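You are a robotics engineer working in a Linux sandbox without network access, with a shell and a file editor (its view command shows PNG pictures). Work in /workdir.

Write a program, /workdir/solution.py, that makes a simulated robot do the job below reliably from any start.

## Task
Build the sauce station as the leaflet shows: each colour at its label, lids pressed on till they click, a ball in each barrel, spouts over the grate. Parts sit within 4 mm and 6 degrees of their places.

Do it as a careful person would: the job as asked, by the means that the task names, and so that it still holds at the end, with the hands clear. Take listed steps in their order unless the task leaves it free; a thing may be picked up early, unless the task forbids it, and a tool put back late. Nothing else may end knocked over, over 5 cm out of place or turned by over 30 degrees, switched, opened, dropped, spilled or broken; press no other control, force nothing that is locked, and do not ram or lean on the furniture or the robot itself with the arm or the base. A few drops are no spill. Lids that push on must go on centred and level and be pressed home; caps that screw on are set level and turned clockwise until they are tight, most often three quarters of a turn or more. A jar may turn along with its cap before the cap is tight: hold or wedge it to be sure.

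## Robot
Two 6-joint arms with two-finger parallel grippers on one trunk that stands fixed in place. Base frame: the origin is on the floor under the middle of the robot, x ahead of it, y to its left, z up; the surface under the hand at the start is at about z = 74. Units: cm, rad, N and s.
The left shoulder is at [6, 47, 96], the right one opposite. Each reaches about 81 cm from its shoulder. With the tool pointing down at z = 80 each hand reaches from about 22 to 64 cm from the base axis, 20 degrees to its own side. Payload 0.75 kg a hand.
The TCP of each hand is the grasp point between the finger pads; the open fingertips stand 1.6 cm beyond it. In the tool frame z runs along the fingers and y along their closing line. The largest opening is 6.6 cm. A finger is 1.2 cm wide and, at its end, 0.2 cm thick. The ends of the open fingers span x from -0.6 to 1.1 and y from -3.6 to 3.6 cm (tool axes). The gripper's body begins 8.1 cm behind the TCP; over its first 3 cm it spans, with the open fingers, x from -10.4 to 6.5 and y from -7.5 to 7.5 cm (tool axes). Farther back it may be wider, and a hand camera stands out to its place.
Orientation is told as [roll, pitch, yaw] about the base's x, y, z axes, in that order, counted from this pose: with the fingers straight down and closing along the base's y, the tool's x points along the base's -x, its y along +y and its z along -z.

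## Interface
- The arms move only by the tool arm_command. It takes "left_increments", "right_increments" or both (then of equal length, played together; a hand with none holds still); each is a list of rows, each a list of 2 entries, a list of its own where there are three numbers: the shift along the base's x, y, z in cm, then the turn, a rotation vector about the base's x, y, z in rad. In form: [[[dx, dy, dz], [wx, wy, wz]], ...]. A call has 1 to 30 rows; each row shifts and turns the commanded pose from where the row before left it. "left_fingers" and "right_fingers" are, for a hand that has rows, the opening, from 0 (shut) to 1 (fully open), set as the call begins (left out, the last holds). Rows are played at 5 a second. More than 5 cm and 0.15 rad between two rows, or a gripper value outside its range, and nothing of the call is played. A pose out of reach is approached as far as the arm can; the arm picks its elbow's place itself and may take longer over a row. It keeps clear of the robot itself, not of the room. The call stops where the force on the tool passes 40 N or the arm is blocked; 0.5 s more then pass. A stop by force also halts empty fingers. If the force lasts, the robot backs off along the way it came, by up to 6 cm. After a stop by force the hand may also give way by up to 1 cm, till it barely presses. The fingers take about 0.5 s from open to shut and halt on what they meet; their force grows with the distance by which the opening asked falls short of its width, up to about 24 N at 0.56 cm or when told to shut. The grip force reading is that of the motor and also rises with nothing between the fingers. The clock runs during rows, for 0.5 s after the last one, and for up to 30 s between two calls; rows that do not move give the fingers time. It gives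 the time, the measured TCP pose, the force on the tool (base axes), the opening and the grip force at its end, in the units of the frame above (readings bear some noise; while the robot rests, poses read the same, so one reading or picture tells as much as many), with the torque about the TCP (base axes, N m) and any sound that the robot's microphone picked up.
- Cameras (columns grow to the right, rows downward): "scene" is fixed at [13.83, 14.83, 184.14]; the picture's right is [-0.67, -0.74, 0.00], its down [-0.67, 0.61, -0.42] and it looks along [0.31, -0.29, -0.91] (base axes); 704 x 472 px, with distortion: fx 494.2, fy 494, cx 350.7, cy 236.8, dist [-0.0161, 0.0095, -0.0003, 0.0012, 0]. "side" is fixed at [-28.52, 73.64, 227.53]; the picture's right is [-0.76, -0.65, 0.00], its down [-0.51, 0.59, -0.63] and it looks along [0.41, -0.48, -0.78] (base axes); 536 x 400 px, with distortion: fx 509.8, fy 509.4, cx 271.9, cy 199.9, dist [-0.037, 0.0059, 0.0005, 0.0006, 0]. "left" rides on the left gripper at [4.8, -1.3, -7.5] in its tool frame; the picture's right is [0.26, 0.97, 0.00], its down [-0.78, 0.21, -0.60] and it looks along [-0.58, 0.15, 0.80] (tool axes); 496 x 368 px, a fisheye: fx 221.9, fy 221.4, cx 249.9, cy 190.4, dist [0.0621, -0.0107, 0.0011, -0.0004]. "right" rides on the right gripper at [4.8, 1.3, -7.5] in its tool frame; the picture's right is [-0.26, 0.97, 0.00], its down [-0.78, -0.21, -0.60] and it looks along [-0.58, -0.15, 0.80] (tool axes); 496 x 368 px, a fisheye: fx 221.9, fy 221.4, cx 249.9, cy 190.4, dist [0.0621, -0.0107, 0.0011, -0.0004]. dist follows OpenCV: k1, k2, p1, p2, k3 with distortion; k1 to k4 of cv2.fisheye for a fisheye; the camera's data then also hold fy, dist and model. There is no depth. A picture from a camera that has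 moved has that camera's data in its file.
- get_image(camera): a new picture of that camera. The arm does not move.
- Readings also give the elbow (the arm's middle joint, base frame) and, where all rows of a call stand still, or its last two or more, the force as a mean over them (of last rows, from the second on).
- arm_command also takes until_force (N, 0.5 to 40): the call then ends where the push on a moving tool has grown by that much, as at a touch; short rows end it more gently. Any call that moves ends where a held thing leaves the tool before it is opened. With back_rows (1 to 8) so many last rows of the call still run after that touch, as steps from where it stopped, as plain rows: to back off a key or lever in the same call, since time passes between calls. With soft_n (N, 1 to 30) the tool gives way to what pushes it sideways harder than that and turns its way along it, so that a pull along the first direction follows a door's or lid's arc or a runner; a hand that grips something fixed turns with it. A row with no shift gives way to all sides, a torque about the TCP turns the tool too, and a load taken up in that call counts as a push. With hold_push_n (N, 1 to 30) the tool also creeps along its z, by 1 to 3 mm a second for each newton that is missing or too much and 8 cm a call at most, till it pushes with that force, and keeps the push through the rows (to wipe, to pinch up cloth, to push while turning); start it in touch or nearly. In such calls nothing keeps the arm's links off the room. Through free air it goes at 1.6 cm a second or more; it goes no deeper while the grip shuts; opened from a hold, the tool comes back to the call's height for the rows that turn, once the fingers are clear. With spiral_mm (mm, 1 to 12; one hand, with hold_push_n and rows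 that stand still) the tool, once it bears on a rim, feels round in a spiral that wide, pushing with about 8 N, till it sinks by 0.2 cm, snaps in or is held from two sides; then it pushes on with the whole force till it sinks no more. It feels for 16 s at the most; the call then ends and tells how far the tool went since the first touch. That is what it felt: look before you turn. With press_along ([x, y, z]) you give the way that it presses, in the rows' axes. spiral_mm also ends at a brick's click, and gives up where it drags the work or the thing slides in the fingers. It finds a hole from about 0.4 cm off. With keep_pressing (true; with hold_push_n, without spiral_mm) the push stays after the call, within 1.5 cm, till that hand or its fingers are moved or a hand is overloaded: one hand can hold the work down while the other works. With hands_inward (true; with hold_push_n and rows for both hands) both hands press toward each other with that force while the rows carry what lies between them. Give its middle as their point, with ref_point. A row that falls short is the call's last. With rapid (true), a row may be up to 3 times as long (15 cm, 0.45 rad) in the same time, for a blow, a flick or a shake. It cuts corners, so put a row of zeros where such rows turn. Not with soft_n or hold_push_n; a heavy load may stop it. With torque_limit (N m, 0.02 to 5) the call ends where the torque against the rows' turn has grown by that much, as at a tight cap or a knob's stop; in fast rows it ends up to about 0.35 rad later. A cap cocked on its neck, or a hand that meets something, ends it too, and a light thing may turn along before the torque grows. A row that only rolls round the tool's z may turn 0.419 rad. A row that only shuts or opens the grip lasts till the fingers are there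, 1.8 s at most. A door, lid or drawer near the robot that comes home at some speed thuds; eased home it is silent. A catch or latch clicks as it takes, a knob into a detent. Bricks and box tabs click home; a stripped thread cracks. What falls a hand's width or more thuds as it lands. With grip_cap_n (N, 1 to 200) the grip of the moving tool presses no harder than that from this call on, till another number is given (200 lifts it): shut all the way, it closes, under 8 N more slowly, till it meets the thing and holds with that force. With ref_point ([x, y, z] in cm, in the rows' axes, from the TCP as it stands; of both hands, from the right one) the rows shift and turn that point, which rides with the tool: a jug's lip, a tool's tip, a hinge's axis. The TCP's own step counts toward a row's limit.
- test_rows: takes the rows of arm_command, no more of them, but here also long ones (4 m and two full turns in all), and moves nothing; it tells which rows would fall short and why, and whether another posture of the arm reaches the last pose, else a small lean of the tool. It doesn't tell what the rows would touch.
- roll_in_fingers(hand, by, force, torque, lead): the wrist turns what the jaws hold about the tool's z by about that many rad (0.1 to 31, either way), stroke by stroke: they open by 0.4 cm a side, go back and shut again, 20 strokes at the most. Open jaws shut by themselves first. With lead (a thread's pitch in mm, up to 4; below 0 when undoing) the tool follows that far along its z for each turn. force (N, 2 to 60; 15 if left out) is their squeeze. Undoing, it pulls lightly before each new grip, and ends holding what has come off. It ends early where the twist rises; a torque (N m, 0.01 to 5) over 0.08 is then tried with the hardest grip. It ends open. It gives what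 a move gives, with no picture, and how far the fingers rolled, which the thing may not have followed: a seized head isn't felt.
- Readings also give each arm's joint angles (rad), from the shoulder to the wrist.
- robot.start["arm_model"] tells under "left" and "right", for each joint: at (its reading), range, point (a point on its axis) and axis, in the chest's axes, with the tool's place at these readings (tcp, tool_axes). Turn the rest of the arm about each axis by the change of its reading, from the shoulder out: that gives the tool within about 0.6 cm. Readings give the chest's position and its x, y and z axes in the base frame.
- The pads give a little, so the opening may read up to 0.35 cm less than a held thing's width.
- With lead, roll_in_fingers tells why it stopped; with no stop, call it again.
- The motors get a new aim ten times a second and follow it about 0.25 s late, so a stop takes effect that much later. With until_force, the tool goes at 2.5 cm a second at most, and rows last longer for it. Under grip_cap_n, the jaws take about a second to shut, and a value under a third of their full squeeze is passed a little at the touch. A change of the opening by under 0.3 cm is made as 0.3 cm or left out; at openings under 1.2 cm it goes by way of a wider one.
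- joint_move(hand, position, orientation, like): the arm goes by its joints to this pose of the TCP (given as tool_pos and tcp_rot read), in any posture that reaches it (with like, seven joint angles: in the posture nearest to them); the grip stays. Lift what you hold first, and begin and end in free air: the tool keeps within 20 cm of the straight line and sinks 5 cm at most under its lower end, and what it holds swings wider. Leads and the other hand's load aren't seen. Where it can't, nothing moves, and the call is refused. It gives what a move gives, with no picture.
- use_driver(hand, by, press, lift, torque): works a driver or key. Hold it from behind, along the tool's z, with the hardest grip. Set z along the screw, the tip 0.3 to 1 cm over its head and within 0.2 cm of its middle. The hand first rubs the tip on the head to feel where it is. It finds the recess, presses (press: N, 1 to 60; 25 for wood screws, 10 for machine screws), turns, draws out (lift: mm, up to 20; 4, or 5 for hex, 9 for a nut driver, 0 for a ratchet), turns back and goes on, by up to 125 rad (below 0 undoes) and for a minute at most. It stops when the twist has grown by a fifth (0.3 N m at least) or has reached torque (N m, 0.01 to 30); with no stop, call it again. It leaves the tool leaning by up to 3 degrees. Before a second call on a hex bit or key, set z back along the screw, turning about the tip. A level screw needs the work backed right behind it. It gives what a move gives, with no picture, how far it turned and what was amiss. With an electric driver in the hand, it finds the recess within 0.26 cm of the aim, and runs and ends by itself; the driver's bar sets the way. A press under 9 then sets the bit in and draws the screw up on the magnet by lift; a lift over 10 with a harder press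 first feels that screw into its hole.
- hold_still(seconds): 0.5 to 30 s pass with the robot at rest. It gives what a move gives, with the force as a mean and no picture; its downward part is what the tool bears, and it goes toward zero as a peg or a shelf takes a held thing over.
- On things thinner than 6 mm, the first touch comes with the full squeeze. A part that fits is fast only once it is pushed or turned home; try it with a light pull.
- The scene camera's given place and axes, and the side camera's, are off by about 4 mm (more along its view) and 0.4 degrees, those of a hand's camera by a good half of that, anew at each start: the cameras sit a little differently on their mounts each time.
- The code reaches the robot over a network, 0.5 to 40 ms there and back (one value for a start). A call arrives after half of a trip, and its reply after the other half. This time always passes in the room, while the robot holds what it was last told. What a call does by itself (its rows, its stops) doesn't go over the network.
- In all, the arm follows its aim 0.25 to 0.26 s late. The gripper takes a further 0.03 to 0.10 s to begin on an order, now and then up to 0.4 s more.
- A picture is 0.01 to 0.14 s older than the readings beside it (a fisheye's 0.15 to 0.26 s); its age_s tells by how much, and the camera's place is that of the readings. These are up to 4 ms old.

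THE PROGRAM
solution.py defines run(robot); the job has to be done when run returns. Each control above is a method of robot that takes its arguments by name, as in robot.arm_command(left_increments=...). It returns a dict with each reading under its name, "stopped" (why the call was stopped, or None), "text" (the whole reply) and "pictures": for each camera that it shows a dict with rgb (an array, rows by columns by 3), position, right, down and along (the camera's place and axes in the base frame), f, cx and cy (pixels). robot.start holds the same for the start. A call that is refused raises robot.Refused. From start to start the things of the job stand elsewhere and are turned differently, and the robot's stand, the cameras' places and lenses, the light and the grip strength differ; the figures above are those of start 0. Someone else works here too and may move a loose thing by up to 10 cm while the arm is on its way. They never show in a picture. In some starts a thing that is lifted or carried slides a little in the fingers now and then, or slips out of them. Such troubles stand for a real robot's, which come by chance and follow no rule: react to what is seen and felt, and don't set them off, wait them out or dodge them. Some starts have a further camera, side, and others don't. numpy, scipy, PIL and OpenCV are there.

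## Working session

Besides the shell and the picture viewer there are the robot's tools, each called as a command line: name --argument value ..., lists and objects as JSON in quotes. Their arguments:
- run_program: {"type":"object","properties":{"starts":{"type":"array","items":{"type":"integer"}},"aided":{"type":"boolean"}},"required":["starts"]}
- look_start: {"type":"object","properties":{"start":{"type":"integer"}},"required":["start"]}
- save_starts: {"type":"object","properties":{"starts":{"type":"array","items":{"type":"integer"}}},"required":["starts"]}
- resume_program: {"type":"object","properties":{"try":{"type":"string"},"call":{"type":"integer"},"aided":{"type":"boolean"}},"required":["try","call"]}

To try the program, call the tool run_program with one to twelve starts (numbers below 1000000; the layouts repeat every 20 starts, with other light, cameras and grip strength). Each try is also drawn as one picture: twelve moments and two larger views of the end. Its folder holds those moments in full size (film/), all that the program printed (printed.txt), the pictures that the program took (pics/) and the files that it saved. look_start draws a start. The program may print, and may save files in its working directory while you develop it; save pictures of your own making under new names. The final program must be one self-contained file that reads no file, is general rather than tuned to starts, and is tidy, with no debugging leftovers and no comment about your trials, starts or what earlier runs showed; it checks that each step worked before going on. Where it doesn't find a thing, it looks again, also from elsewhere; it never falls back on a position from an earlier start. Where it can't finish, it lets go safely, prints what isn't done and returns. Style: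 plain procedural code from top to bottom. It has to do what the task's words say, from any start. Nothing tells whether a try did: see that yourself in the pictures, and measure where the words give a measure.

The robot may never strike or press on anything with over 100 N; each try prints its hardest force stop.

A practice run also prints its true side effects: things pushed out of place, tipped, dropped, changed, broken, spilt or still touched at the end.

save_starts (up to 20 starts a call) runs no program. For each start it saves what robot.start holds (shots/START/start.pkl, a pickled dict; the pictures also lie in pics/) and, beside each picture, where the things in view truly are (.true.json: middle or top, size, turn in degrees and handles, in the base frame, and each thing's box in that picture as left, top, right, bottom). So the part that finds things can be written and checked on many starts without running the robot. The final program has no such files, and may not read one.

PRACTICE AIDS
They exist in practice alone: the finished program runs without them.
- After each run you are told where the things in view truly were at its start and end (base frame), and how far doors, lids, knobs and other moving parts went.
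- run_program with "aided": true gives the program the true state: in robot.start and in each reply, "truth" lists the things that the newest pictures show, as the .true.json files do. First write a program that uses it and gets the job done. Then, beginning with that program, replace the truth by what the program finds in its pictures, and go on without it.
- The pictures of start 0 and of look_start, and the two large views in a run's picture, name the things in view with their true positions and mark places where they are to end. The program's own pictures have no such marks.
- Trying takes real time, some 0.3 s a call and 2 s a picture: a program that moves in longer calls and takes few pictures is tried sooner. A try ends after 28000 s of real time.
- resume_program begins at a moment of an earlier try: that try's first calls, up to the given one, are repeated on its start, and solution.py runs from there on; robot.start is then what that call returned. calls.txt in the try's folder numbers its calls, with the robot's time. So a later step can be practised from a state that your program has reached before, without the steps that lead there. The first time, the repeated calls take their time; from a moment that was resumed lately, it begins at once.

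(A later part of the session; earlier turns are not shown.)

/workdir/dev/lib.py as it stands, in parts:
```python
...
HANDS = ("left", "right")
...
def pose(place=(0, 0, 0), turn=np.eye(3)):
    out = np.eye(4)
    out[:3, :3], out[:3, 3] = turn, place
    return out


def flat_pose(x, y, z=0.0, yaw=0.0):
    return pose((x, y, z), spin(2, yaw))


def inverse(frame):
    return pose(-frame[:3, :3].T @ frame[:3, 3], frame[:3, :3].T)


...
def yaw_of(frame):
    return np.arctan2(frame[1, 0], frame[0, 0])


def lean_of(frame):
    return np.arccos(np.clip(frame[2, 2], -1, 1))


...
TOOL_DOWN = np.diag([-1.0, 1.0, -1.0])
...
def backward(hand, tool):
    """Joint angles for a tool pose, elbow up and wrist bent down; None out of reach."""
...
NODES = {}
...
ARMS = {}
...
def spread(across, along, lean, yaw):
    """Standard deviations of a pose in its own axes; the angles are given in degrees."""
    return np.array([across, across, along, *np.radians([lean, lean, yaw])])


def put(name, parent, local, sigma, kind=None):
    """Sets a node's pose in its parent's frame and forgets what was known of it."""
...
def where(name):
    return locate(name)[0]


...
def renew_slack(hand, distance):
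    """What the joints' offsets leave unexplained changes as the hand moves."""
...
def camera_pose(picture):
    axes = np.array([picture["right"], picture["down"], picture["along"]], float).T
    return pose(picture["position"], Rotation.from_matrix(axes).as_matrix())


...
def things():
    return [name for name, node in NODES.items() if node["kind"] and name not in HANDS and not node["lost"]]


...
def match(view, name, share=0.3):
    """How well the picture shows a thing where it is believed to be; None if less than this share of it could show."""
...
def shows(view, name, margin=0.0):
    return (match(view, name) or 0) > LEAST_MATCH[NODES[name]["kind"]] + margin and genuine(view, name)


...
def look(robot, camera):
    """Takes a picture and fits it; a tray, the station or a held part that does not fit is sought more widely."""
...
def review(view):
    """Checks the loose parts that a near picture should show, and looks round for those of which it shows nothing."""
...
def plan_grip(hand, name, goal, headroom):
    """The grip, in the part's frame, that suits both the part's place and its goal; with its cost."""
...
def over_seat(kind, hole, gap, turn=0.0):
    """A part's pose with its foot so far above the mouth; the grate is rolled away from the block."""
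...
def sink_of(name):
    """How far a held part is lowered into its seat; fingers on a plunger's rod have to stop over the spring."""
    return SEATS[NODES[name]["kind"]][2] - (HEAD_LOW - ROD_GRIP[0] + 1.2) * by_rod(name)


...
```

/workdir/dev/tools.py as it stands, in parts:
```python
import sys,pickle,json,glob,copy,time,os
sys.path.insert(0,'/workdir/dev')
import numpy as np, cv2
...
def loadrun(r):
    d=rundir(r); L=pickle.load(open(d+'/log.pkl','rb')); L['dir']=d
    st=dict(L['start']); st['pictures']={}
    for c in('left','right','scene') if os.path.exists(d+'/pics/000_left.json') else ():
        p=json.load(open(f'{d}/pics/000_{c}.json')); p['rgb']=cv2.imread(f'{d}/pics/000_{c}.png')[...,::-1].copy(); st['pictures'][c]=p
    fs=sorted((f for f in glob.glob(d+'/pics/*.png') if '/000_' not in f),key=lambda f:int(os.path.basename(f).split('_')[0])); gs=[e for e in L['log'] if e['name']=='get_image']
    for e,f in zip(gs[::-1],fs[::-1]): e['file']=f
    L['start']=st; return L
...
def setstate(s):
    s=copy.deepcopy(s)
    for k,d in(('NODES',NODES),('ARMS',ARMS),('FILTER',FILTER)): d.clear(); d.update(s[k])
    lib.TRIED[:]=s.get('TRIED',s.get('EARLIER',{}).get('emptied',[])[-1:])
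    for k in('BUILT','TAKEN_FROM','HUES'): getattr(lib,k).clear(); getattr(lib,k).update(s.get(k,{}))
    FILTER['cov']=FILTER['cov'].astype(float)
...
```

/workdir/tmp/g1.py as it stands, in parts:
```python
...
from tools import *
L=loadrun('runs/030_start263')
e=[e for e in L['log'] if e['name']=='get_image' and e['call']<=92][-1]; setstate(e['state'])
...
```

View /workdir/tmp/a.png

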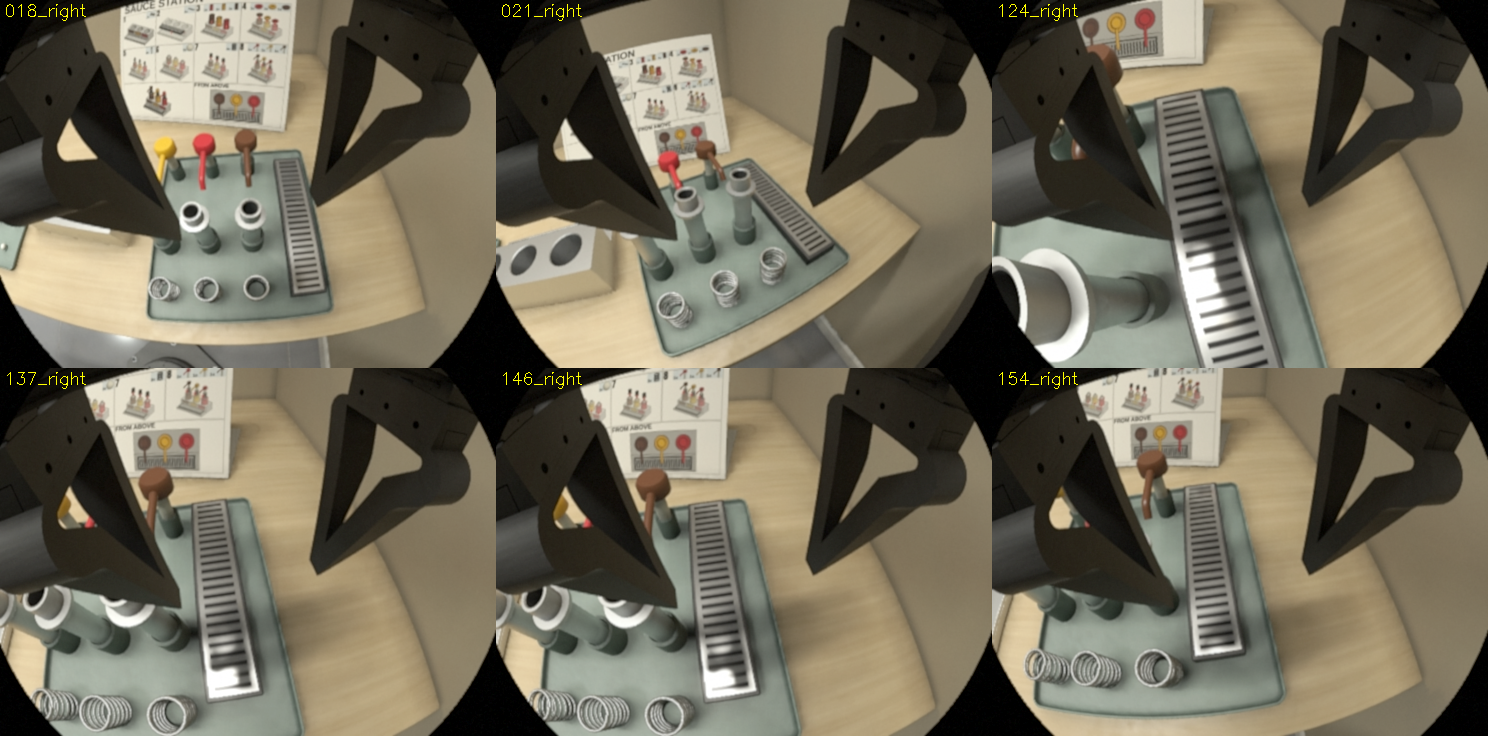

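```bash
cd /workdir && grep -n "get_image\|joint_move" runs/029_start263/calls.txt | awk '{printf "%s %s %s; ", $1,$2,$4}'; echo; ls runs/029_start263/pics/*.png | xargs -n1 basename | tr '\n' ' '; cat runs/029_start263/pics/124_right.json; sed -n 1,200p src/e_motion.py
```

```text
1:1 0.8 joint_move; 4:4 11.4 joint_move; 6:6 17.3 get_image; 8:8 25.5 get_image; 10:10 31.2 get_image; 13:13 42.7 get_image; 15:15 48.9 get_image; 19:19 64.7 get_image; 22:22 70.7 get_image; 37:37 100.4 get_image; 42:42 119.0 get_image; 52:52 138.2 get_image; 57:57 157.0 get_image; 72:72 186.0 get_image; 77:77 204.6 get_image; 88:88 225.8 get_image; 92:92 237.5 get_image; 95:95 248.8 joint_move; 96:96 248.8 get_image; 104:104 270.0 get_image; 107:107 281.5 get_image; 112:112 298.9 get_image; 115:115 310.2 get_image; 120:120 328.0 get_image; 122:122 333.9 get_image; 127:127 348.4 get_image; 130:130 357.3 get_image; 136:136 376.6 get_image; 138:138 381.3 get_image; 143:143 394.8 get_image; 146:146 405.6 get_image; 151:151 421.0 get_image; 153:153 427.0 get_image; 158:158 441.5 get_image; 161:161 453.7 get_image; 167:167 472.5 get_image; 169:169 477.7 get_image; 174:174 491.7 get_image; 177:177 500.9 get_image; 
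000_left.png 000_right.png 000_scene.png 000_side.png 008_scene.png 011_left.png 014_left.png 018_right.png 021_right.png 027_right.png 031_right.png 051_right.png 058_left.png 071_left.png 078_right.png 096_right.png 102_left.png 115_left.png 120_scene.png 124_right.png 134_scene.png 137_right.png 143_scene.png 146_right.png 152_scene.png 154_right.png 160_scene.png 163_right.png 170_scene.png 172_right.png 177_scene.png 180_right.png 186_scene.png 188_right.png 193_scene.png 196_right.png 203_scene.png 205_right.png 210_scene.png 213_right.png {"position": [44.86, -43.75, 90.28], "right": [0.1456, 0.9857, -0.0856], "down": [0.886, -0.0914, 0.4545], "along": [0.4402, -0.142, -0.8866], "f": 221.9, "cx": 249.9, "cy": 190.4, "fy": 221.4, "dist": [0.0621, -0.0107, 0.0011, -0.0004], "model": "fisheye", "age_s": 0.224}

# ---------------------------------------------------------------- moving

# A joint rests off its aim by: a bias, a share of its load, and friction that grows with the load.
LAG_GUESS = 1e-3 * np.array([[0, 0, 2.3, 0], [3, 2.8, 7, 1.7], [1, 1.3, 3, 1.2],
                             [0, 0, 2.3, 0], [0, 2, 2.5, 0], [0, 0, 2.3, 0]])
LAG_DOUBT = 1e-3 * np.array([[2, 0, 2, 0], [5, 1, 4, 0.6], [4, 1, 3, 0.8],
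                             [3, 8, 2, 3], [3, 5, 2, 2], [3, 8, 2, 3]])
STIFFNESS = np.array([150.0, 270.0, 300.0, 85.0, 140.0, 13.0])


class Mishap(Exception):
    """A step did not go as planned."""


def expect(condition, trouble):
    if not condition:
        raise Mishap(trouble)


def joint_torques(hand, joints, point, force):
    """What a force at a point of the hand does to each joint, in N m."""
    _, points, axes = forward(hand, joints)
    return np.cross(axes, point - points) @ force / 100


def lag_terms(hand, joints, way):
    tool, points, axes = forward(hand, joints)
    load = np.zeros(6)
    for joint_count, weight, middle in ((2, 8, (points[1] + 2 * points[2]) / 3), (3, 7, (points[2] + points[3]) / 2),
                                        (6, 8, apply(tool, (-1, 0, -12)))):
        load[:joint_count] -= weight / 100 * np.cross(axes, middle - points)[:joint_count, 2]
    return np.c_[np.ones(6), load, -way, -way * abs(load)]


def expected_lag(hand, joints, way):
    return (lag_terms(hand, joints, way) * ARMS[hand]["lag"]).sum(1)


def learn_lag(hand, way, distance):
    arm = ARMS[hand]
    arm["lag cov"][:, 0, 0] += (3e-4 + 1e-4 * min(distance, 20)) ** 2
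    terms = lag_terms(hand, arm["joints"], way)
    for j in np.nonzero(way)[0]:
        link = arm["lag cov"][j] @ terms[j]
        gain = link / (terms[j] @ link + 4e-3 ** 2)
        surprise = arm["joints"][j] - arm["aim"][j] - terms[j] @ arm["lag"][j]
        arm["lag"][j] += gain * np.clip(surprise, -0.015, 0.015)
        arm["lag cov"][j] -= np.outer(gain, link)


def joints_for(hand, tool):
    """The readings at which the tool truly has this pose; None where the arm cannot work."""
    joints = backward(hand, tool @ inverse(NODES[hand]["pose"]))
    if joints is None:
        return None
    joints = joints - NODES[hand + " joints"]["pose"]
    return joints if (joints > JOINT_LOW).all() and (joints < JOINT_HIGH).all() else None


def posture(hand, tool):
    joints = joints_for(hand, tool)
    expect(joints is not None, "a pose is out of reach")
    return joints


def straight_path(hand, start, goal, step):
    """Joint angles along a straight line of the tool."""
    shift, turn = goal[:3, 3] - start[:3, 3], turn_between(start, goal)
    count = int(np.ceil(max(np.linalg.norm(shift), 30 * np.linalg.norm(turn), 1e-6) / step))
    return [posture(hand, pose(start[:3, 3] + part * shift, Rotation.from_rotvec(part * turn).as_matrix() @ start[:3, :3]))
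            for part in np.arange(1, count + 1) / count]


def swing_path(start, goal, step=3.0):
    """Joint angles on a straight line of the joints, eased at both ends."""
    count = 1 + int(np.linalg.norm((goal - start) * [60, 50, 40, 25, 25, 25]) * 1.3 / step)
    parts = np.arange(1, count + 1) / count
    return [start + (goal - start) * (part - 0.8 * np.sin(2 * np.pi * part) / (2 * np.pi)) for part in parts]


def sync(robot, hand):
    """Gives the arm a known aim where it stands, from which later rows are counted."""
    arm = ARMS[hand]
    arm["aim"] = arm["joints"] - expected_lag(hand, arm["joints"], np.zeros(6))
    tool = forward(hand, arm["aim"])[0]
    try:
        take_readings(robot.joint_move(hand=hand, position=tool[:3, 3].tolist(),
                                       orientation=Rotation.from_matrix(tool[:3, :3] @ TOOL_DOWN).as_euler("xyz").tolist(),
                                       like=np.insert(arm["aim"] * JOINT_SIGNS[hand], 2, 0).tolist()))
    except robot.Refused:
        note("sync refused")  #dev
        arm["aim"] = arm["joints"]
    renew_slack(hand, 20)


def play(robot, hand, aims, width=None, rest=2):
    """Sends the joints' aims as rows of the tool."""
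    arm, rows = ARMS[hand], []
    last = forward(hand, arm["aim"])[0]
    for aim in aims:
        tool = forward(hand, aim)[0]
        shift, turn = tool[:3, 3] - last[:3, 3], turn_between(last, tool)
        count = 1 + int(max(np.linalg.norm(shift) / 4.9, np.linalg.norm(turn) / 0.145))
        rows += [[(shift / count).tolist(), (turn / count).tolist()]] * count
        last, arm["aim"] = tool, aim
    rows += [[[0, 0, 0], [0, 0, 0]]] * rest
    fingers = {} if width is None else {hand + "_fingers": float(np.clip(width / FULL_WIDTH, 0, 1))}
    for first in range(0, len(rows), 30):
        reply = robot.arm_command(**{hand + "_increments": rows[first:first + 30]}, **fingers)
        take_readings(reply)
        if reply["stopped"]:
            for each in HANDS:
                sync(robot, each)
            raise Mishap(reply["stopped"])


def follow(robot, hand, path, width=None, free=True):
    """Leads the joints along a path, each aim set off by the lag that is expected there."""
    arm = ARMS[hand]
    before, last, way, aims = arm["joints"], arm["joints"], np.zeros(6), []
    lag = arm["joints"] - arm["aim"]
    for joints in path:
        moving = abs(joints - last) > 4e-4
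        way, last = np.where(moving, np.sign(joints - last), way), np.where(moving, joints, last)
        aims.append(joints - np.where(way != 0, expected_lag(hand, joints, way), lag))
    play(robot, hand, aims, width)
    distance = 40 * np.linalg.norm(arm["joints"] - before)
    renew_slack(hand, distance)
    if free:
        steps = np.diff([before] + list(path), axis=0)
        last_run = (steps * np.cumprod((steps * way > -1e-5)[::-1], axis=0)[::-1]).sum(0) + arm["joints"] - path[-1]
        learn_lag(hand, way * (last_run * way > 1e-3), distance)


def glide(robot, hand, goal, step=1.5, width=None, free=True):
    follow(robot, hand, straight_path(hand, where(hand), goal, step), width, free)


def settle(robot, hand, goal, point, across, upright=0.3):
    """Brings a point that rides with the tool to where the goal puts it; the joints with little friction do the last of it."""
    for _ in range(5):
        spot, joints = apply(where(hand), point), ARMS[hand]["joints"]
        miss = apply(goal, point) - spot
        if np.hypot(*miss[:2]) > 0.45 or abs(miss[2]) > upright or np.linalg.norm(turn_between(where(hand), goal)) > 0.03:
            glide(robot, hand, goal, 0.6)
        elif np.hypot(*miss[:2]) > across:
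            _, points, axes = forward(hand, joints)
            moves = np.cross(axes, spot - points)[:, :2] * np.array([[1], [0], [0], [1], [1], [0]])
            follow(robot, hand, [joints + moves @ np.linalg.solve(moves.T @ moves + 4 * np.eye(2), miss[:2])])
        else:
            return
```

```bash
cd /workdir && cat src/f_search.py; cat src/c_state.py
```

```text
# ---------------------------------------------------------------- finding things

COLOURS = {"brown": (0.2, 0.1), "yellow": (0.13, 0.3), "red": (0.5, -0.03)}
STANDING = {"station": spread(0.4, 0, 0, 2), "jar tray": spread(0.4, 0, 0, 2), "pump tray": spread(0.4, 0, 0, 2),
            "grate": spread(0.3, 0.03, 0.1, 1.5), "jar": spread(0.3, 0.03, 0.2, 0), "lid": spread(0.3, 0.03, 0.3, 0),
            "barrel": spread(0.2, 0.03, 1.5, 0), "ball": spread(0.2, 0.05, 0, 0), "spring": spread(0.2, 0.04, 0.3, 15),
            "plunger": spread(0.2, 0.05, 2, 4)}
LEAST_MATCH = {"station": 0.4, "jar tray": 0.4, "pump tray": 0.35, "grate": 0.36, "jar": 0.42, "lid": 0.42,
               "barrel": 0.4, "ball": 0.28, "spring": 0.3, "plunger": 0.4}
# How a part that has fallen over may lie, flat or propped up: the slope of its axis and its turn about that axis.
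LYING = {"jar": [(0, 0)], "barrel": [(0.063, 0), (0.42, 0)], "spring": [(0, 0), (0, np.pi)],
         "plunger": [(0.14, 0.165), (0.14, np.pi - 0.165), (0.5, 0.5), (0.5, np.pi - 0.5)]}
FURNITURE = ("station", "jar tray", "pump tray")
YAW_STEPS = {"station": np.arange(0, 360, 8), "jar tray": np.arange(-120, -59, 5), "pump tray": np.arange(-120, -59, 5),
             "grate": np.arange(0, 180, 6), "plunger": np.arange(0, 360, 15), "spring": np.arange(0, 360, 90)}


def distance_to(kind, points):
    """How far points, given in a shape's frame, lie outside its solids."""
    distance = np.full(points.shape[:-1], 99.0)
    for low, high in SHAPES[kind]["boxes"]:
        out = np.maximum(low - points, points - high)
        distance = np.minimum(distance, np.linalg.norm(np.maximum(out, 0), axis=-1) + np.minimum(out.max(-1), 0))
    for x, y, r, low, high in SHAPES[kind]["cylinders"]:
        wide = np.hypot(points[..., 0] - x, points[..., 1] - y) - r
        tall = np.maximum(low - points[..., 2], points[..., 2] - high)
        outside = np.hypot(np.maximum(wide, 0), np.maximum(tall, 0))
        distance = np.minimum(distance, outside + np.minimum(np.maximum(wide, tall), 0))
    return distance


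def middle_of(kind):
    return SHAPES[kind]["edges"][:, :3].mean(0)


def lies(frame):
    return lean_of(frame) > 0.8


def resting_spread(kind, frame):
    """How well the pose of a thing that has just been found is known; of a lying part the x axis is about upright."""
    return spread(0.4, 0.5, 5, 10 * (kind in YAW_STEPS)) * (0.2, 1, 1, 1, 0.4, 1) if lies(frame) else STANDING[kind]


def lying_poses(kind):
    """The poses of a part on its side, with its middle over the origin."""
    edges, poses = SHAPES[kind]["edges"], []
    for azimuth, (slope, roll) in product(AROUND, LYING.get(kind, [])):
        turn = spin(2, azimuth) @ spin(1, np.pi / 2 - slope) @ spin(2, roll)
        poses.append(pose((*-turn[:2] @ middle_of(kind), (edges[:, 6] - edges[:, :3] @ turn[2]).max()), turn))
    return poses


def ground(places):
    """The height of the table, tray or station under each place."""
    heights = np.zeros(len(places))
    for name, low, high, height in (
            ("jar tray", (-JAR_TRAY_X, JAR_TRAY_NEAR), (JAR_TRAY_X, JAR_TRAY_FAR), TRAY_FLOOR),
            ("pump tray", (PUMP_TRAY_LEFT, PUMP_TRAY_NEAR), (PUMP_TRAY_RIGHT, PUMP_TRAY_FAR), TRAY_FLOOR),
            ("station", (-APRON_X, APRON_FRONT), (APRON_X, BLOCK_FRONT), APRON_TOP),
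            ("station", (-BLOCK_X, BLOCK_FRONT), (BLOCK_X, BLOCK_BACK), BLOCK_TOP)):
        local = apply(inverse(where(name)), np.c_[places[:, :2], heights])[:, :2]
        heights[((local > low) & (local < high)).all(1)] = height
    return heights + where("table")[2, 3]


def resting_poses(name, centre, reach, step, fallen):
    """Poses in which a thing may stand round a place, or lie if it has fallen, clear of the other things."""
    kind = NODES[name]["kind"]
    grid = np.dstack(np.meshgrid(*[np.arange(-reach, reach + step, step)] * 2)).reshape(-1, 2)
    places = grid[np.linalg.norm(grid, axis=1) <= reach] + centre[:2]
    part = kind in GRIPS
    places = np.c_[places, ground(places) if part else np.full(len(places), where("table")[2, 3])]
    for other in things() if part else ():
        if other != name and NODES[other]["kind"] in GRIPS and NODES[other]["sure"]:
            middles = apply(inverse(where(other)), places + (0, 0, middle_of(kind)[2]))
            places = places[distance_to(NODES[other]["kind"], middles) > 0.5]
    poses = [flat_pose(0, 0, 0, yaw) for yaw in np.radians(YAW_STEPS.get(kind, [0]))] + (lying_poses(kind) if fallen else [])
    frames = np.repeat(poses, len(places), 0)
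    frames[:, :3, 3] += np.tile(places, (len(poses), 1))
    return frames


def new_edges(view, name):
    """The fixed camera's view with only the edges that are new since this step began, or lie where a grip was tried."""
    change, slope = (np.hypot(*np.linalg.norm(np.gradient(image, axis=(0, 1)), axis=3))
                     for image in (view["image"] - EARLIER["image"], view["image"]))
    kept = view["usable"] * ((change > 0.6 * slope) & (change > 3 * np.median(change)))
    for frame in TRIED:
        local = inverse(where(view["camera"])) @ frame
        pixels = project(view, apply(local, outline(NODES[name]["kind"], inverse(local)[:3, 3])[0]))
        cv2.polylines(kept, pixels.astype(np.int32)[:, None], True, 1, 5)
    return unexplained(dict(view, kept=kept), name)


def rate_poses(view, name, frames, blur):
    """For many poses of a thing in the base frame: how much of its edges the picture shows."""
    camera = where(view["camera"])
    eyes = np.einsum("nji,nj->ni", frames[:, :3, :3], camera[:3, 3] - frames[:, :3, 3])
    _, sides = np.unique(np.round(unit(eyes) * 5) @ (1, 20, 400), return_inverse=True)
    scores = np.zeros(len(frames))
    for side in range(sides.max() + 1):
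        eye = eyes[sides == side].mean(0)
        points, tangents, _ = own_outline(name, eye)
        if NODES[name]["kind"] == "barrel":
            # Seen from the side its rims crowd together, and count for less.
            share = np.clip(1.8 * abs(unit(eye - (0, 0, FLANGE_LOW))[2]), 0.3, 1)
            tangents = tangents * np.where(tangents[:, 2:] != 0, 1, share)
        skip, local = 1 + len(points) // 90, inverse(camera) @ frames[sides == side]
        scores[sides == side] = rate(layer(view, name), points[::skip], tangents[::skip] * skip, local, blur)
    return np.where((frames[:, :3, 3] - camera[:3, 3]) @ camera[:3, 2] < 3, -1, scores)


def second_opinion(view, name, frames):
    """What the fixed camera's new edges add to a hand camera's match of a dropped part in these poses."""
    if name not in CHANGES or view["camera"] == "scene camera":
        return np.zeros(len(frames))
    return rate_poses(CHANGES[name], name, frames, 2.5) - 0.15


def discount(frames):
    """What counts against poses that are propped up, or in which a grip has already been tried."""
    tries = sum((np.linalg.norm(frames[..., :3, 3] - tried[:3, 3], axis=-1) < 2) & (frames[..., :3, 2] @ tried[:3, 2] > 0.9)
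                for tried in TRIED)
    return 0.08 * (tries + (abs(frames[..., 2, 2] - 0.5) < 0.22))


def scan(view, name, frames, blur, count):
    """The most promising of many poses, at least a little apart."""
    scores, best = rate_poses(view, name, frames, blur) + second_opinion(view, name, frames) - discount(frames), []
    while len(best) < count and scores.max() > 0.05:
        best.append(frames[scores.argmax()])
        scores[(np.linalg.norm(frames[:, :3, 3] - best[-1][:3, 3], axis=1) < 1.3)
               & (np.einsum("nij,ij->n", frames[:, :3, :3], best[-1][:3, :3]) > 2.7)] = -1
    return best


def match(view, name, share=0.3):
    """How well the picture shows a thing where it is believed to be; None if less than this share of it could show."""
    edges = visible_edges(view, [name]).get(name)
    frame = relative(view, name)[0]
    if edges is None or len(edges[0]) < share * min(200, len(own_outline(name, inverse(frame)[:3, 3])[0])):
        return None
    return float(rate(layer(view, name), *edges[:2], frame[None], 1.3)[0] + second_opinion(view, name, where(name)[None])[0])


def slotted(view):
    """Whether the grate's slots show; its outline alone is much like that of the empty recess."""
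    along = np.arange(-11.5, 11.5, 0.1)
    points = apply(where("grate"), np.c_[along, 0 * along, np.full(len(along), PLATE_TOP)])
    seen = in_sight(view, points, np.full(len(points), "grate"))
    if seen.sum() < 60:
        return False
    grey = sample(view["image"], project(view, apply(inverse(where(view["camera"])), points[seen]))[None])[0].mean(1)
    waves = np.convolve(np.diff(grey) * np.exp(2j * np.pi * along[seen][1:]), np.ones(30) / 30, "valid")
    note("slots", np.median(abs(waves)))  #dev
    return np.median(abs(waves)) > 1.5


def slot_shift(view):
    """How far along its length the grate is from where it is believed to be; None unless its slots show from near.

    The slots' phase gives the fraction of a pitch, and the ends of their row give the whole pitches."""
    along = np.arange(-22, 22, 0.1)
    lanes = [np.c_[SLOT_PITCH * along, 0 * along, 0 * along] + (0, y, PLATE_TOP) for y in (-1.9, 1.9, -1, -0.5, 0, 0.5, 1)]
    points = apply(where("grate"), lanes)
    pixels = project(view, apply(inverse(where(view["camera"])), points))
    scale = abs((np.gradient(pixels[4], along, axis=0) * unit(pixels[1] - pixels[0])[:, ::-1]) @ (1, -1))
    seen = in_sight(view, np.vstack(points[:2]), np.full(2 * len(along), "grate")).reshape(2, -1).all(0) & (scale > 4)
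    seen, grey = np.convolve(seen, np.ones(11), "same") > 10, np.log(sample(view["image"], pixels).mean(2) + 1)
    ripple, *beside = (np.convolve(np.gradient(lane) * np.exp(2j * np.pi * along), np.ones(10), "same")
                       for lane in (grey[2:].mean(0), grey[0], grey[1]))
    depth = abs(ripple) - np.abs(beside).max(0)
    clear = seen & (scale > 12) & (depth > 0.3)
    if clear.sum() < 40:
        return None
    shifts = np.angle((np.exp(1j * np.angle(ripple)) * scale ** 2)[clear].sum() / 1j) / (2 * np.pi) + np.arange(-10, 11)
    votes = seen * (np.clip(6 * depth / np.median(depth[clear]), 0, 2) - 1)
    scores = np.interp(shifts[:, None] + np.arange(-11, 12), along, votes).sum(1)
    return SLOT_PITCH * shifts[(scores - np.interp(abs(shifts), (0, 1, 10), (0, 0.5, 2))).argmax()]


def follow_slots(view):
    """Puts the grate where its slots say, as its outline fits almost as well when it is slid along itself."""
    for _ in range(3):
        shift = slot_shift(view) if "grate" in things() and ("grate", 1) not in BUILT else None
        if shift is None:
            return
        note("slot shift", view["camera"], shift)  #dev
        NODES["grate"]["pose"] = NODES["grate"]["pose"] @ pose((shift, 0, 0))
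        if abs(shift) < 0.3:
            return
        loosen("grate", spread(0.1, 0.05, 0.5, 0.5) * min(abs(shift), 3) * (0, 1, 1, 1, 1, 1))
        view["report"].update(observe(view, ["grate"]))


def pale_disc(view, name):
    """Whether a loose ball's place shows a pale spot whose hue differs from all round it."""
    middle, hues = apply(relative(view, name)[0], (0, 0, BALL_R)), layer(view, name)["image"]
    rim = ring(view["f"] * BALL_R / np.linalg.norm(middle), 0, 16)[None, :, :2]
    inside, outside = (project(view, middle) + share * rim for share in (0.55, 1.6))
    own = sample(hues, inside)[0].mean(0)
    return (np.percentile(np.linalg.norm(sample(hues, outside)[0] - own, axis=1), 25) > 14 and np.linalg.norm(own) < 110
            and sample(view["image"], inside).mean() > 0.88 * np.median(sample(view["image"], outside).mean(2)))


def flanged(view, name):
    """Whether a lying barrel has its flange at the end where it is believed to be; only a near picture can deny it."""
    frame = relative(view, name)[0]
    points, tangents, _ = own_outline(name, inverse(frame)[:3, 3])
    rim, shifts = np.hypot(*points[:, :2].T) > FLANGE_R - 0.1, product((-0.3, 0, 0.3), (-0.3, 0, 0.3), np.arange(-1, 1.01, 0.1))
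    score = rate(view, points[rim], tangents[rim], np.array([frame @ pose(shift) for shift in shifts]), 1.3).max()
    if np.linalg.norm(apply(frame, (0, 0, FLANGE_LOW))) < 19: note("flange", np.linalg.norm(apply(frame, (0, 0, FLANGE_LOW))), score)  #dev
    return np.linalg.norm(apply(frame, (0, 0, FLANGE_LOW))) > 19 or score > 0.25


def genuine(view, name):
    """A further test for the parts that their outline alone does not give away."""
    kind = NODES[name]["kind"]
    if kind == "barrel" and lies(where(name)):
        return flanged(view, name)
    return slotted(view) if kind == "grate" else pale_disc(view, name) if kind == "ball" else True


def shows(view, name, margin=0.0):
    return (match(view, name) or 0) > LEAST_MATCH[NODES[name]["kind"]] + margin and genuine(view, name)


def swing(name, degrees):
    """Allows for a turn of a held part about the place where it is held."""
    node = NODES[name]
    turns = np.eye(3)[:3 if node["kind"] in YAW_STEPS else 0 if node["kind"] == "ball" else 2]
    steps = np.c_[np.cross((0, 0, grip_of(name)[0]), turns), turns] * np.radians(degrees)
    FILTER["cov"][node["at"], node["at"]] += steps.T @ steps


def slip(name, share):
    """Allows that a held part has slid between the fingers and turned about their closing line."""
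    node = NODES[name]
    across, closing, along = node["pose"][:3, :3]
    steps = share * np.array([np.r_[0.4 * across, 0, 0, 0], np.r_[0.5 * along, 0, 0, 0],
                              0.14 * np.r_[np.cross((0, 0, grip_of(name)[0]), closing), closing]])
    FILTER["cov"][node["at"], node["at"]] += steps.T @ steps


def unsettle(name, share=1.0):
    """Allows that a thing has been pushed."""
    if name in FURNITURE:
        loosen(name, share * spread(1.0, 0, 0, 4))
    elif NODES[name]["parent"] in HANDS:
        loosen(name, share * spread(0.1, 0.1, 0, 7 * (NODES[name]["kind"] in YAW_STEPS)))
        swing(name, share * 2)
        slip(name, share)
    else:
        loosen(name, share * spread(0.35, 0.45, 0, 0))
        swing(name, share * 7)


def turn_to_fit(view, name):
    """Tries every turn of a standing spring or plunger about its own axis; a spout has to be of its head's colour."""
    kind, edges = NODES[name]["kind"], visible_edges(view, [name]).get(name)
    keep = edges and edges[2] >= (6 if kind == "plunger" else 0)
    if edges is None or keep.sum() < 20:
        return False
    turns = np.array([flat_pose(0, 0, 0, yaw) for yaw in np.radians(np.arange(0, 360, 3))])
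    frames = relative(view, name)[0] @ turns
    scores = rate(view, edges[0][keep], edges[1][keep], frames, 1.5)
    needed = max(scores[[-1, 0, 1]].max() + 0.15, 0.35)
    if kind == "plunger" and name in HUES:
        spout = np.linspace((0, -2.5, SPOUT_Z), (0, -SPOUT_BEND, BEND_Z), 9)
        seen = chroma(sample(view["rgb"], project(view, np.array([apply(frame, spout) for frame in frames]))))
        off = np.median(np.linalg.norm(seen - np.median(HUES[name], 0), axis=2), axis=1)
        scores *= off < min(off[0] + 0.03, 0.1)
    if scores.max() < needed:
        return False
    note("turned", name, scores.argmax() * 3, needed, scores.max())  #dev
    put(name, NODES[name]["parent"], NODES[name]["pose"] @ turns[scores.argmax()], resting_spread(kind, where(name)))
    return True


def photograph(robot, camera):
    return prepare(robot.get_image(camera=camera)["pictures"][camera], camera)


def look(robot, camera):
    """Takes a picture and fits it; a tray, the station or a held part that does not fit is sought more widely."""
    view = photograph(robot, camera)
    for name in FURNITURE:
        unsettle(name, 0.02)
    before, view["report"] = snapshot(), observe(view)
    eye = where(view["camera"])[:3, 3]
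    near = [name for name in FURNITURE if np.linalg.norm(apply(where(name), middle_of(name)) - eye) < 36]
    near += [name for name in in_hand() if NODES[name]["kind"] != "ball" and (
        NODES[name]["parent"] == camera or NODES[name]["kind"] != "spring" and np.linalg.norm(where(name)[:3, 3] - eye) < 30)]
    scores = {name: match(view, name) for name in near}
    astray = [name for name, score in scores.items() if score is not None and score < LEAST_MATCH[NODES[name]["kind"]]]
    if astray:
        plain = snapshot()
        restore(before)
        for name in astray:
            unsettle(name)
        report = observe(view)
        gain = sum((match(view, name) or 0) - score for name, score in scores.items() if score is not None)
        note("astray", camera, {name: round(scores[name], 2) for name in astray}, gain)  #dev
        if gain > 0.12 and any(shows(view, name) for name in astray):
            view["report"] = report
        else:
            restore(plain)
    follow_slots(view)
    note_hues(view)
    return view


def unexplained(view, name):
    """The view without the edges that the other things account for."""
    kept = view["kept"].copy()
    known = [other for other in things() if other != name and (NODES[other]["sure"] or other in FURNITURE)]
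    for other, (points, tangents, _) in visible_edges(view, known).items():
        ends = [project(view, apply(relative(view, other)[0], points + side * tangents)) for side in (-0.5, 0.5)]
        cv2.polylines(kept, np.stack(ends, 1).round().astype(np.int32), False, 0, 2)
    return with_edges(dict(view, kept=kept), view["image"])


def has_room(name):
    """Whether a thing keeps out of the parts that are known to be where they are believed, and a spring out of the sockets."""
    solids = SHAPES[NODES[name]["kind"]]["cylinders"].reshape(-1, 5) if name not in FURNITURE else np.zeros((0, 5))
    core = apply(where(name), np.c_[solids[:, :2], solids[:, 3:].mean(1)])
    others = [other for other in things() if other != name and NODES[other]["kind"] in GRIPS and NODES[other]["sure"]]
    return all((distance_to(NODES[other]["kind"], apply(inverse(where(other)), core)) > 0.5 * solids[:, 2]).all()
               for other in others + ["pump tray"] * (NODES[name]["kind"] == "spring"))


def search(view, name, centre, reach, needed, fallen=False):
    """Looks for a thing round a place, and moves it there in the filter if it is found."""
    node, kind = NODES[name], NODES[name]["kind"]
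    before = dict(node)
    view = unexplained(view, name) if kind in LYING else view
    scale = view["f"] / np.linalg.norm(where(view["camera"])[:3, 3] - centre)
    step = max(0.45, 4.0 / scale) * (1 if kind in GRIPS else 1.5)
    frames = resting_poses(name, centre, reach, step, fallen)
    results = [(match(view, name) or 0, where(name))] if node["sure"] and fallen else []
    node.update(parent=None, lost=False)
    for frame in scan(view, name, frames, 2.5 if step * scale < 6 else 4, 24 if fallen else 10):
        node["pose"] = frame
        sigma = resting_spread(kind, frame) * [step / 0.5, step / 0.5, 1, 1, 1, 2]
        for blurs in ((2.5, 2.5, 1.5), (1.5, 1.3)):
            edges = visible_edges(view, [name]).get(name)
            if edges:
                change = best_step(layer(view, name), *edges[:2], relative(view, name)[0], np.diag(sigma ** 2), blurs)
                node["pose"] = node["pose"] @ nudges(change[None])[0]
            sigma = sigma / 2
        results.append(((match(view, name, 0.55) or 0) * genuine(view, name) * has_room(name), node["pose"]))
    node.update(before)
    toll = 0.02 if kind in GRIPS and not fallen else 0.005
    score, frame = max(results, default=(0, None), key=lambda result: (
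        result[0] > needed, result[0] - discount(result[1]) - toll * np.linalg.norm(result[1][:3, 3] - centre)))
    note("search", name, view["camera"], np.array(sorted([r[0] for r in results])[::-1][:4]), None if frame is None else frame[:3, 3])  #dev
    if score > needed:
        if kind == "grate" and frame[:3, 0] @ where(name)[:3, 0] < 0:
            frame = frame @ flat_pose(0, 0, 0, np.pi)
        if name not in TAKEN_FROM:
            HUES.pop(name, None)
        put(name, "table", inverse(where("table")) @ frame, resting_spread(kind, frame))
        node["sure"] = True
    return score > needed


def is_loose(name):
    """Whether a thing is a part that is neither held nor built in."""
    return NODES[name]["kind"] in GRIPS and not any(rides_on(name, carrier) for carrier in HANDS + ("station",))


def review(view):
    """Checks the loose parts that a near picture should show, and looks round for those of which it shows nothing."""
    eye, missing, changed = where(view["camera"])[:3, 3], [], []
    for name in filter(is_loose, things()):
        if np.linalg.norm(where(name)[:3, 3] - eye) < 45 and match(view, name) is not None:
            if NODES[name]["kind"] in ("spring", "plunger") and turn_to_fit(view, name):
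                changed.append(name)
            if shows(view, name):
                NODES[name]["sure"] = True
            elif (match(view, name) or 0) < (0.17 if NODES[name]["sure"] else 0.3):
                note("missing", name, match(view, name))  #dev
                NODES[name]["sure"] = False
                missing.append(name)
    changed += [name for name in missing if search(view, name, where(name)[:3, 3], 12, LEAST_MATCH[NODES[name]["kind"]] + 0.1)]
    if changed:
        view["report"].update(observe(view, sorted(set(changed))))
        note_hues(view)


def chroma(rgb):
    """Redness and yellowness."""
    return -np.diff(rgb.astype(float)) / (rgb.sum(-1, keepdims=True) + 15)


def hue(view, name, points):
    """The chroma of those points of a thing that show; None if too few do."""
    points = apply(where(name), points)
    points = points[in_sight(view, points, np.full(len(points), name))]
    if len(points) < 5:
        return None
    return chroma(np.median(sample(view["rgb"], project(view, apply(inverse(where(view["camera"])), points))[None])[0], 0))


def note_hues(view):
    """Collects the colours of the jars, lids, plungers and labels that the picture shows."""
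    for name, (found, _) in view["report"].items():
        kind, eye = NODES[name]["kind"], inverse(relative(view, name)[0])[:3, 3]
        spots = {}
        if kind == "jar":
            spots[name] = [(*(JAR_R * spin(2, angle) @ unit(eye * (1, 1, 0)))[:2], z)
                           for angle in (-0.6, 0, 0.6) for z in (7, 7.7, 8.4, 9.1)]
        elif kind in ("lid", "plunger"):
            spots[name] = ring(2.05, LID_TOP, 16)[:, :3] if kind == "lid" else ring(0.9, HEAD_TOP, 12)[:, :3]
        elif kind == "station" and unit(eye)[1] < -0.25:
            spots = {f"label {i}": [((i - 1) * HOLE_PITCH + x, BLOCK_FRONT, z)
                                    for x in np.linspace(-2.6, 2.6, 6) for z in (4.1, 5.4)] for i in range(3)}
        for key, points in spots.items():
            seen = hue(view, name, points) if found > 0.55 and name not in TAKEN_FROM else None
            if seen is not None:
                HUES.setdefault(key, []).append(seen)


def by_colour(kind):
    """Which of three things has which colour, with allowance for the cameras' cast."""
    def misfit(names):
        off = np.array([np.median(HUES[name], 0) - usual for name, usual in zip(names, COLOURS.values()) if name in HUES])
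        return ((off - 0.7 * off.mean(0)) ** 2).sum() if len(off) else 0
    return dict(zip(COLOURS, min(permutations(f"{kind} {i}" for i in range(3)), key=misfit)))


def lay_out_kit():
    """The first guess for each part is the place that its tray has for it."""
    for i, side in enumerate((-1, 0, 1)):
        for kind, tray, x, y, lift in (
                ("ball", "jar tray", side * SEAT_PITCH, 0, 0.07), ("lid", "jar tray", side * 8.7, 8.8, 0),
                ("jar", "jar tray", side * 8.7, 19, 0), ("spring", "pump tray", 0.3 + side * 6.4, -7.5, 0),
                ("barrel", "pump tray", side * SOCKET_PITCH, 0, 0),
                ("plunger", "pump tray", side * SOCKET_PITCH, ROD_SOCKET_Y, 0)):
            put(f"{kind} {i}", tray, flat_pose(x, y, TRAY_FLOOR + lift), STANDING[kind], kind)
    put("grate", "pump tray", flat_pose(13.9, 3, TRAY_FLOOR, np.pi / 2), STANDING["grate"], "grate")


# ---------------------------------------------------------------- what is known, and how well

NODES = {}
FILTER = {"cov": np.zeros((0, 0))}
ARMS = {}
HUES = {}
HEARD = []
BUILT, TAKEN_FROM = {}, {}
EARLIER, CHANGES, TRIED = {}, {}, []
JOINT_ERROR = np.radians([0.5, 0.6, 0.8, 1.5, 2.0, 4.0])
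HAND_SLACK = np.array([0.08, 0.08, 0.08, 0.005, 0.005, 0.005])


def spread(across, along, lean, yaw):
    """Standard deviations of a pose in its own axes; the angles are given in degrees."""
    return np.array([across, across, along, *np.radians([lean, lean, yaw])])


def put(name, parent, local, sigma, kind=None):
    """Sets a node's pose in its parent's frame and forgets what was known of it."""
    if name not in NODES:
        size = len(FILTER["cov"])
        NODES[name] = {"at": slice(size, size + 6), "kind": kind}
        FILTER["cov"] = np.pad(FILTER["cov"], (0, 6))
    node = NODES[name]
    node.update(parent=parent, pose=local, lost=False, sure=False)
    FILTER["cov"][node["at"], :] = FILTER["cov"][:, node["at"]] = 0
    loosen(name, sigma)


def loosen(name, sigma):
    at = NODES[name]["at"]
    FILTER["cov"][at, at] += np.diag(np.square(sigma))


def locate(name):
    """A node's pose in the base frame, and the matrix from the filter's errors to its twist."""
    node = NODES[name]
    if node["parent"]:
        frame, twist = locate(node["parent"])
    else:
        frame, twist = np.eye(4), np.zeros((6, len(FILTER["cov"])))
    if name in HANDS:
        frame, points, axes = forward(name, ARMS[name]["joints"] + NODES[name + " joints"]["pose"])
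        twist[:, NODES[name + " joints"]["at"]] = np.c_[np.cross(points, axes), axes].T
    frame = frame @ node["pose"]
    turn = frame[:3, :3]
    twist[:, node["at"]] = np.block([[turn, np.cross(frame[:3, 3], turn.T).T], [np.zeros((3, 3)), turn]])
    return frame, twist


def where(name):
    return locate(name)[0]


def rides_on(name, carrier):
    return name is not None and (name == carrier or rides_on(NODES[name]["parent"], carrier))


def correct(step):
    for node in NODES.values():
        part = step[node["at"]]
        if node["pose"].ndim == 1:
            node["pose"] = node["pose"] + part
        elif part.any():
            node["pose"] = node["pose"] @ nudges(part[None])[0]


def snapshot():
    return {name: dict(node) for name, node in NODES.items()}, FILTER["cov"].copy()


def restore(state):
    for name, node in state[0].items():
        NODES[name].update(node)
    FILTER["cov"] = state[1].copy()


def renew_slack(hand, distance):
    """What the joints' offsets leave unexplained changes as the hand moves."""
    keep, node = np.exp(-(distance + 0.3) / 20), NODES[hand]
    error = np.r_[node["pose"][:3, 3], turn_between(np.eye(4), node["pose"])]
    node["pose"] = nudges(keep * error[None])[0]
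    FILTER["cov"][node["at"], :] *= keep
    FILTER["cov"][:, node["at"]] *= keep
    loosen(hand, np.sqrt(1 - keep ** 2) * HAND_SLACK)


def camera_pose(picture):
    axes = np.array([picture["right"], picture["down"], picture["along"]], float).T
    return pose(picture["position"], Rotation.from_matrix(axes).as_matrix())


def take_readings(reply):
    HEARD.extend((reply.get("heard") or "").replace(",", " ").split())
    for hand in HANDS:
        ARMS[hand].update(joints=np.array(reply[hand + "_joint angles"])[[0, 1, 3, 4, 5, 6]] * JOINT_SIGNS[hand],
                          width=reply[hand + "_gripper_width"], force=np.array(reply[hand + "_force"]))


def begin(start):
    for store in (NODES, HUES, BUILT, TAKEN_FROM, EARLIER, CHANGES, TRIED):
        store.clear()
    FILTER["cov"] = np.zeros((0, 0))
    for hand in HANDS:
        ARMS[hand] = {"lag": LAG_GUESS.copy(), "lag cov": np.array([np.diag(row ** 2) for row in LAG_DOUBT])}
    take_readings(start)
    put("table", None, flat_pose(0, 0, TABLE_Z), spread(0, 0.2, 0, 0))
    put("scene camera", None, camera_pose(start["pictures"]["scene"]), spread(0.55, 1.0, 0.5, 0.5))
    for hand in HANDS:
        read = pose(start[hand + "_tool_pos"], Rotation.from_euler("xyz", start[hand + "_tcp_rot"]).as_matrix() @ TOOL_DOWN)
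        put(hand + " joints", None, np.zeros(6), JOINT_ERROR)
        put(hand, None, np.eye(4), HAND_SLACK, "fingers")
        put(hand + " camera", hand, inverse(read) @ camera_pose(start["pictures"][hand]), spread(0.25, 0.3, 0.3, 0.3))
```

```bash
cd /workdir && cat > tmp/g2.py <<'E'
import sys; sys.path.insert(0,'/workdir/dev')
from tools import *
lib.note=lambda *a: print('   ',*[np.round(x,2) if isinstance(x,(float,np.ndarray)) else x for x in a])
L=loadrun('runs/030_start263')
print([ (e['call'],e['args']['camera']) for e in L['log'] if e['name']=='get_image'][:18])
e=[e for e in L['log'] if e['name']=='get_image' and e['call']<=92][-1]; setstate(e['state'])
st=L['start']
mount={h: inverse(pose(st[h+"_tool_pos"], Rotation.from_euler("xyz", st[h+"_tcp_rot"]).as_matrix() @ TOOL_DOWN)) @ camera_pose(st["pictures"][h]) for h in HANDS}
put('station','table',flat_pose(44.4,-4.8,0,np.radians(-4)),spread(.2,0,0,1))
class R:
    def get_image(self,camera): return {'pictures':{camera:self.p}}
r=R()
def load(n):
    p=json.load(open(f'runs/029_start263/pics/{n}.json')); p['rgb']=cv2.imread(f'runs/029_start263/pics/{n}.png')[...,::-1].copy(); r.p=p
    h=n.split('_')[1]
    if h in HANDS:
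        ARMS[h]['joints']=backward(h,camera_pose(p)@inverse(mount[h])); ARMS[h]['width']=6.6; renew_slack(h,20)
    return h
def rep():
    T=inverse(where('pump tray'))
    for n in things():
        if NODES[n]['kind'] in('grate','barrel','plunger','spring'): f=T@where(n); print('      ',n,f[:3,3],round(np.degrees(yaw_of(f))),round(np.degrees(lean_of(f)),1),NODES[n]['sure'],NODES[n]['parent'])
    print('plan',plan_grip('right','grate',over_seat('grate',1,-sink_of('grate')),sink_of('grate')+2)[1])
rep()
for n in ['124_right','137_right','146_right']:
    print(n); h=load(n); before=where('grate'); v=look(r,h); review(v); print('grate match',match(v,'grate'),shows(v,'grate'),(where('grate')-before)[:3,3]); rep()
E
./py tmp/g2.py
```

```text
[(6, 'scene'), (8, 'left'), (10, 'left'), (13, 'right'), (15, 'right'), (19, 'right'), (22, 'right'), (37, 'right'), (42, 'left'), (52, 'left'), (57, 'right'), (72, 'right'), (77, 'left'), (88, 'left'), (92, 'scene'), (96, 'right'), (98, 'right'), (107, 'right')]
       spring 0 [-6.18 -7.44  0.42] -6 0.1 True pump tray
       barrel 0 [-6.66 -0.04  0.4 ] 0 0.2 False pump tray
       plunger 0 [-6.59 13.86  0.33] 5 2.4 True pump tray
       spring 1 [ 0.02 -7.36  0.43] -8 0.2 True pump tray
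       barrel 1 [-0.02  0.    0.4 ] 0 0.2 True pump tray
       plunger 1 [-0.05 13.73  0.37] 0 1.8 True pump tray
       spring 2 [ 6.74 -7.33  0.38] 5 0.3 True pump tray
       barrel 2 [6.58 0.02 0.39] 0 0.2 True pump tray
       plunger 2 [ 6.6  13.81  0.35] 0 1.6 True pump tray
       grate [13.88  3.04  0.4 ] 90 0.0 True pump tray
plan 13.42085360666545
124_right
    missing grate -0.03
    slots 10.37
    slots 10.42
    slots 10.52
    slots 9.53
    slots 10.33
    slots 10.59
    slots 10.08
    slots 10.75
    slots 9.17
    slots 10.89
    search grate right camera [0.75 0.7  0.69 0.69] [ 49.95 -42.42  74.25]
    slots 10.37
grate match 0.7493689656257629 True [2.05 2.09 0.04]
       spring 0 [-6.18 -7.44  0.42] -6 0.1 True pump tray
       barrel 0 [-6.66 -0.04  0.4 ] 0 0.2 False pump tray
       plunger 0 [-6.59 13.86  0.33] 5 2.4 True pump tray
       spring 1 [ 0.02 -7.36  0.43] -8 0.2 True pump tray
       barrel 1 [-0.02  0.    0.4 ] 0 0.2 True pump tray
       plunger 1 [-0.05 13.72  0.37] 0 1.8 True pump tray
       spring 2 [ 6.74 -7.33  0.38] 5 0.3 True pump tray
       barrel 2 [6.58 0.   0.4 ] 0 0.2 True pump tray
       plunger 2 [ 6.62 13.81  0.35] 0 1.8 True pump tray
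       grate [11.83  5.09  0.42] 91 0.0 True table
plan inf
137_right
    slots 8.11
    slots 8.11
grate match 0.7279819250106812 True [ 0.08 -0.    0.  ]
       spring 0 [-6.18 -7.47  0.43] -11 0.0 True pump tray
       barrel 0 [-6.65 -0.01  0.38] 0 0.2 False pump tray
       plunger 0 [-6.6  13.85  0.33] 5 2.4 True pump tray
       spring 1 [ 0.03 -7.42  0.46] -17 0.2 True pump tray
       barrel 1 [-0.02 -0.    0.39] 0 0.1 True pump tray
       plunger 1 [-0.06 13.72  0.37] 0 1.8 True pump tray
       spring 2 [ 6.74 -7.35  0.39] 5 0.2 True pump tray
       barrel 2 [6.6  0.01 0.4 ] 0 0.1 True pump tray
       plunger 2 [ 6.64 13.74  0.35] 0 1.5 True pump tray
       grate [11.83  5.19  0.41] 91 0.1 True table
plan inf
146_right
    slots 8.13
    slots 8.13
grate match 0.728489875793457 True [0.01 0.   0.01]
       spring 0 [-6.18 -7.48  0.44] -11 0.0 True pump tray
       barrel 0 [-6.64 -0.    0.38] 0 0.2 False pump tray
       plunger 0 [-6.6  13.85  0.33] 5 2.4 True pump tray
       spring 1 [ 0.04 -7.44  0.47] -18 0.2 True pump tray
       barrel 1 [-0.02 -0.01  0.39] 0 0.1 True pump tray
       plunger 1 [-0.06 13.72  0.37] 0 1.8 True pump tray
       spring 2 [ 6.75 -7.37  0.39] 5 0.2 True pump tray
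       barrel 2 [6.61 0.01 0.4 ] 0 0.1 True pump tray
       plunger 2 [ 6.64 13.71  0.35] 0 1.3 True pump tray
       grate [11.83  5.2   0.42] 91 0.1 True table
plan inf
```

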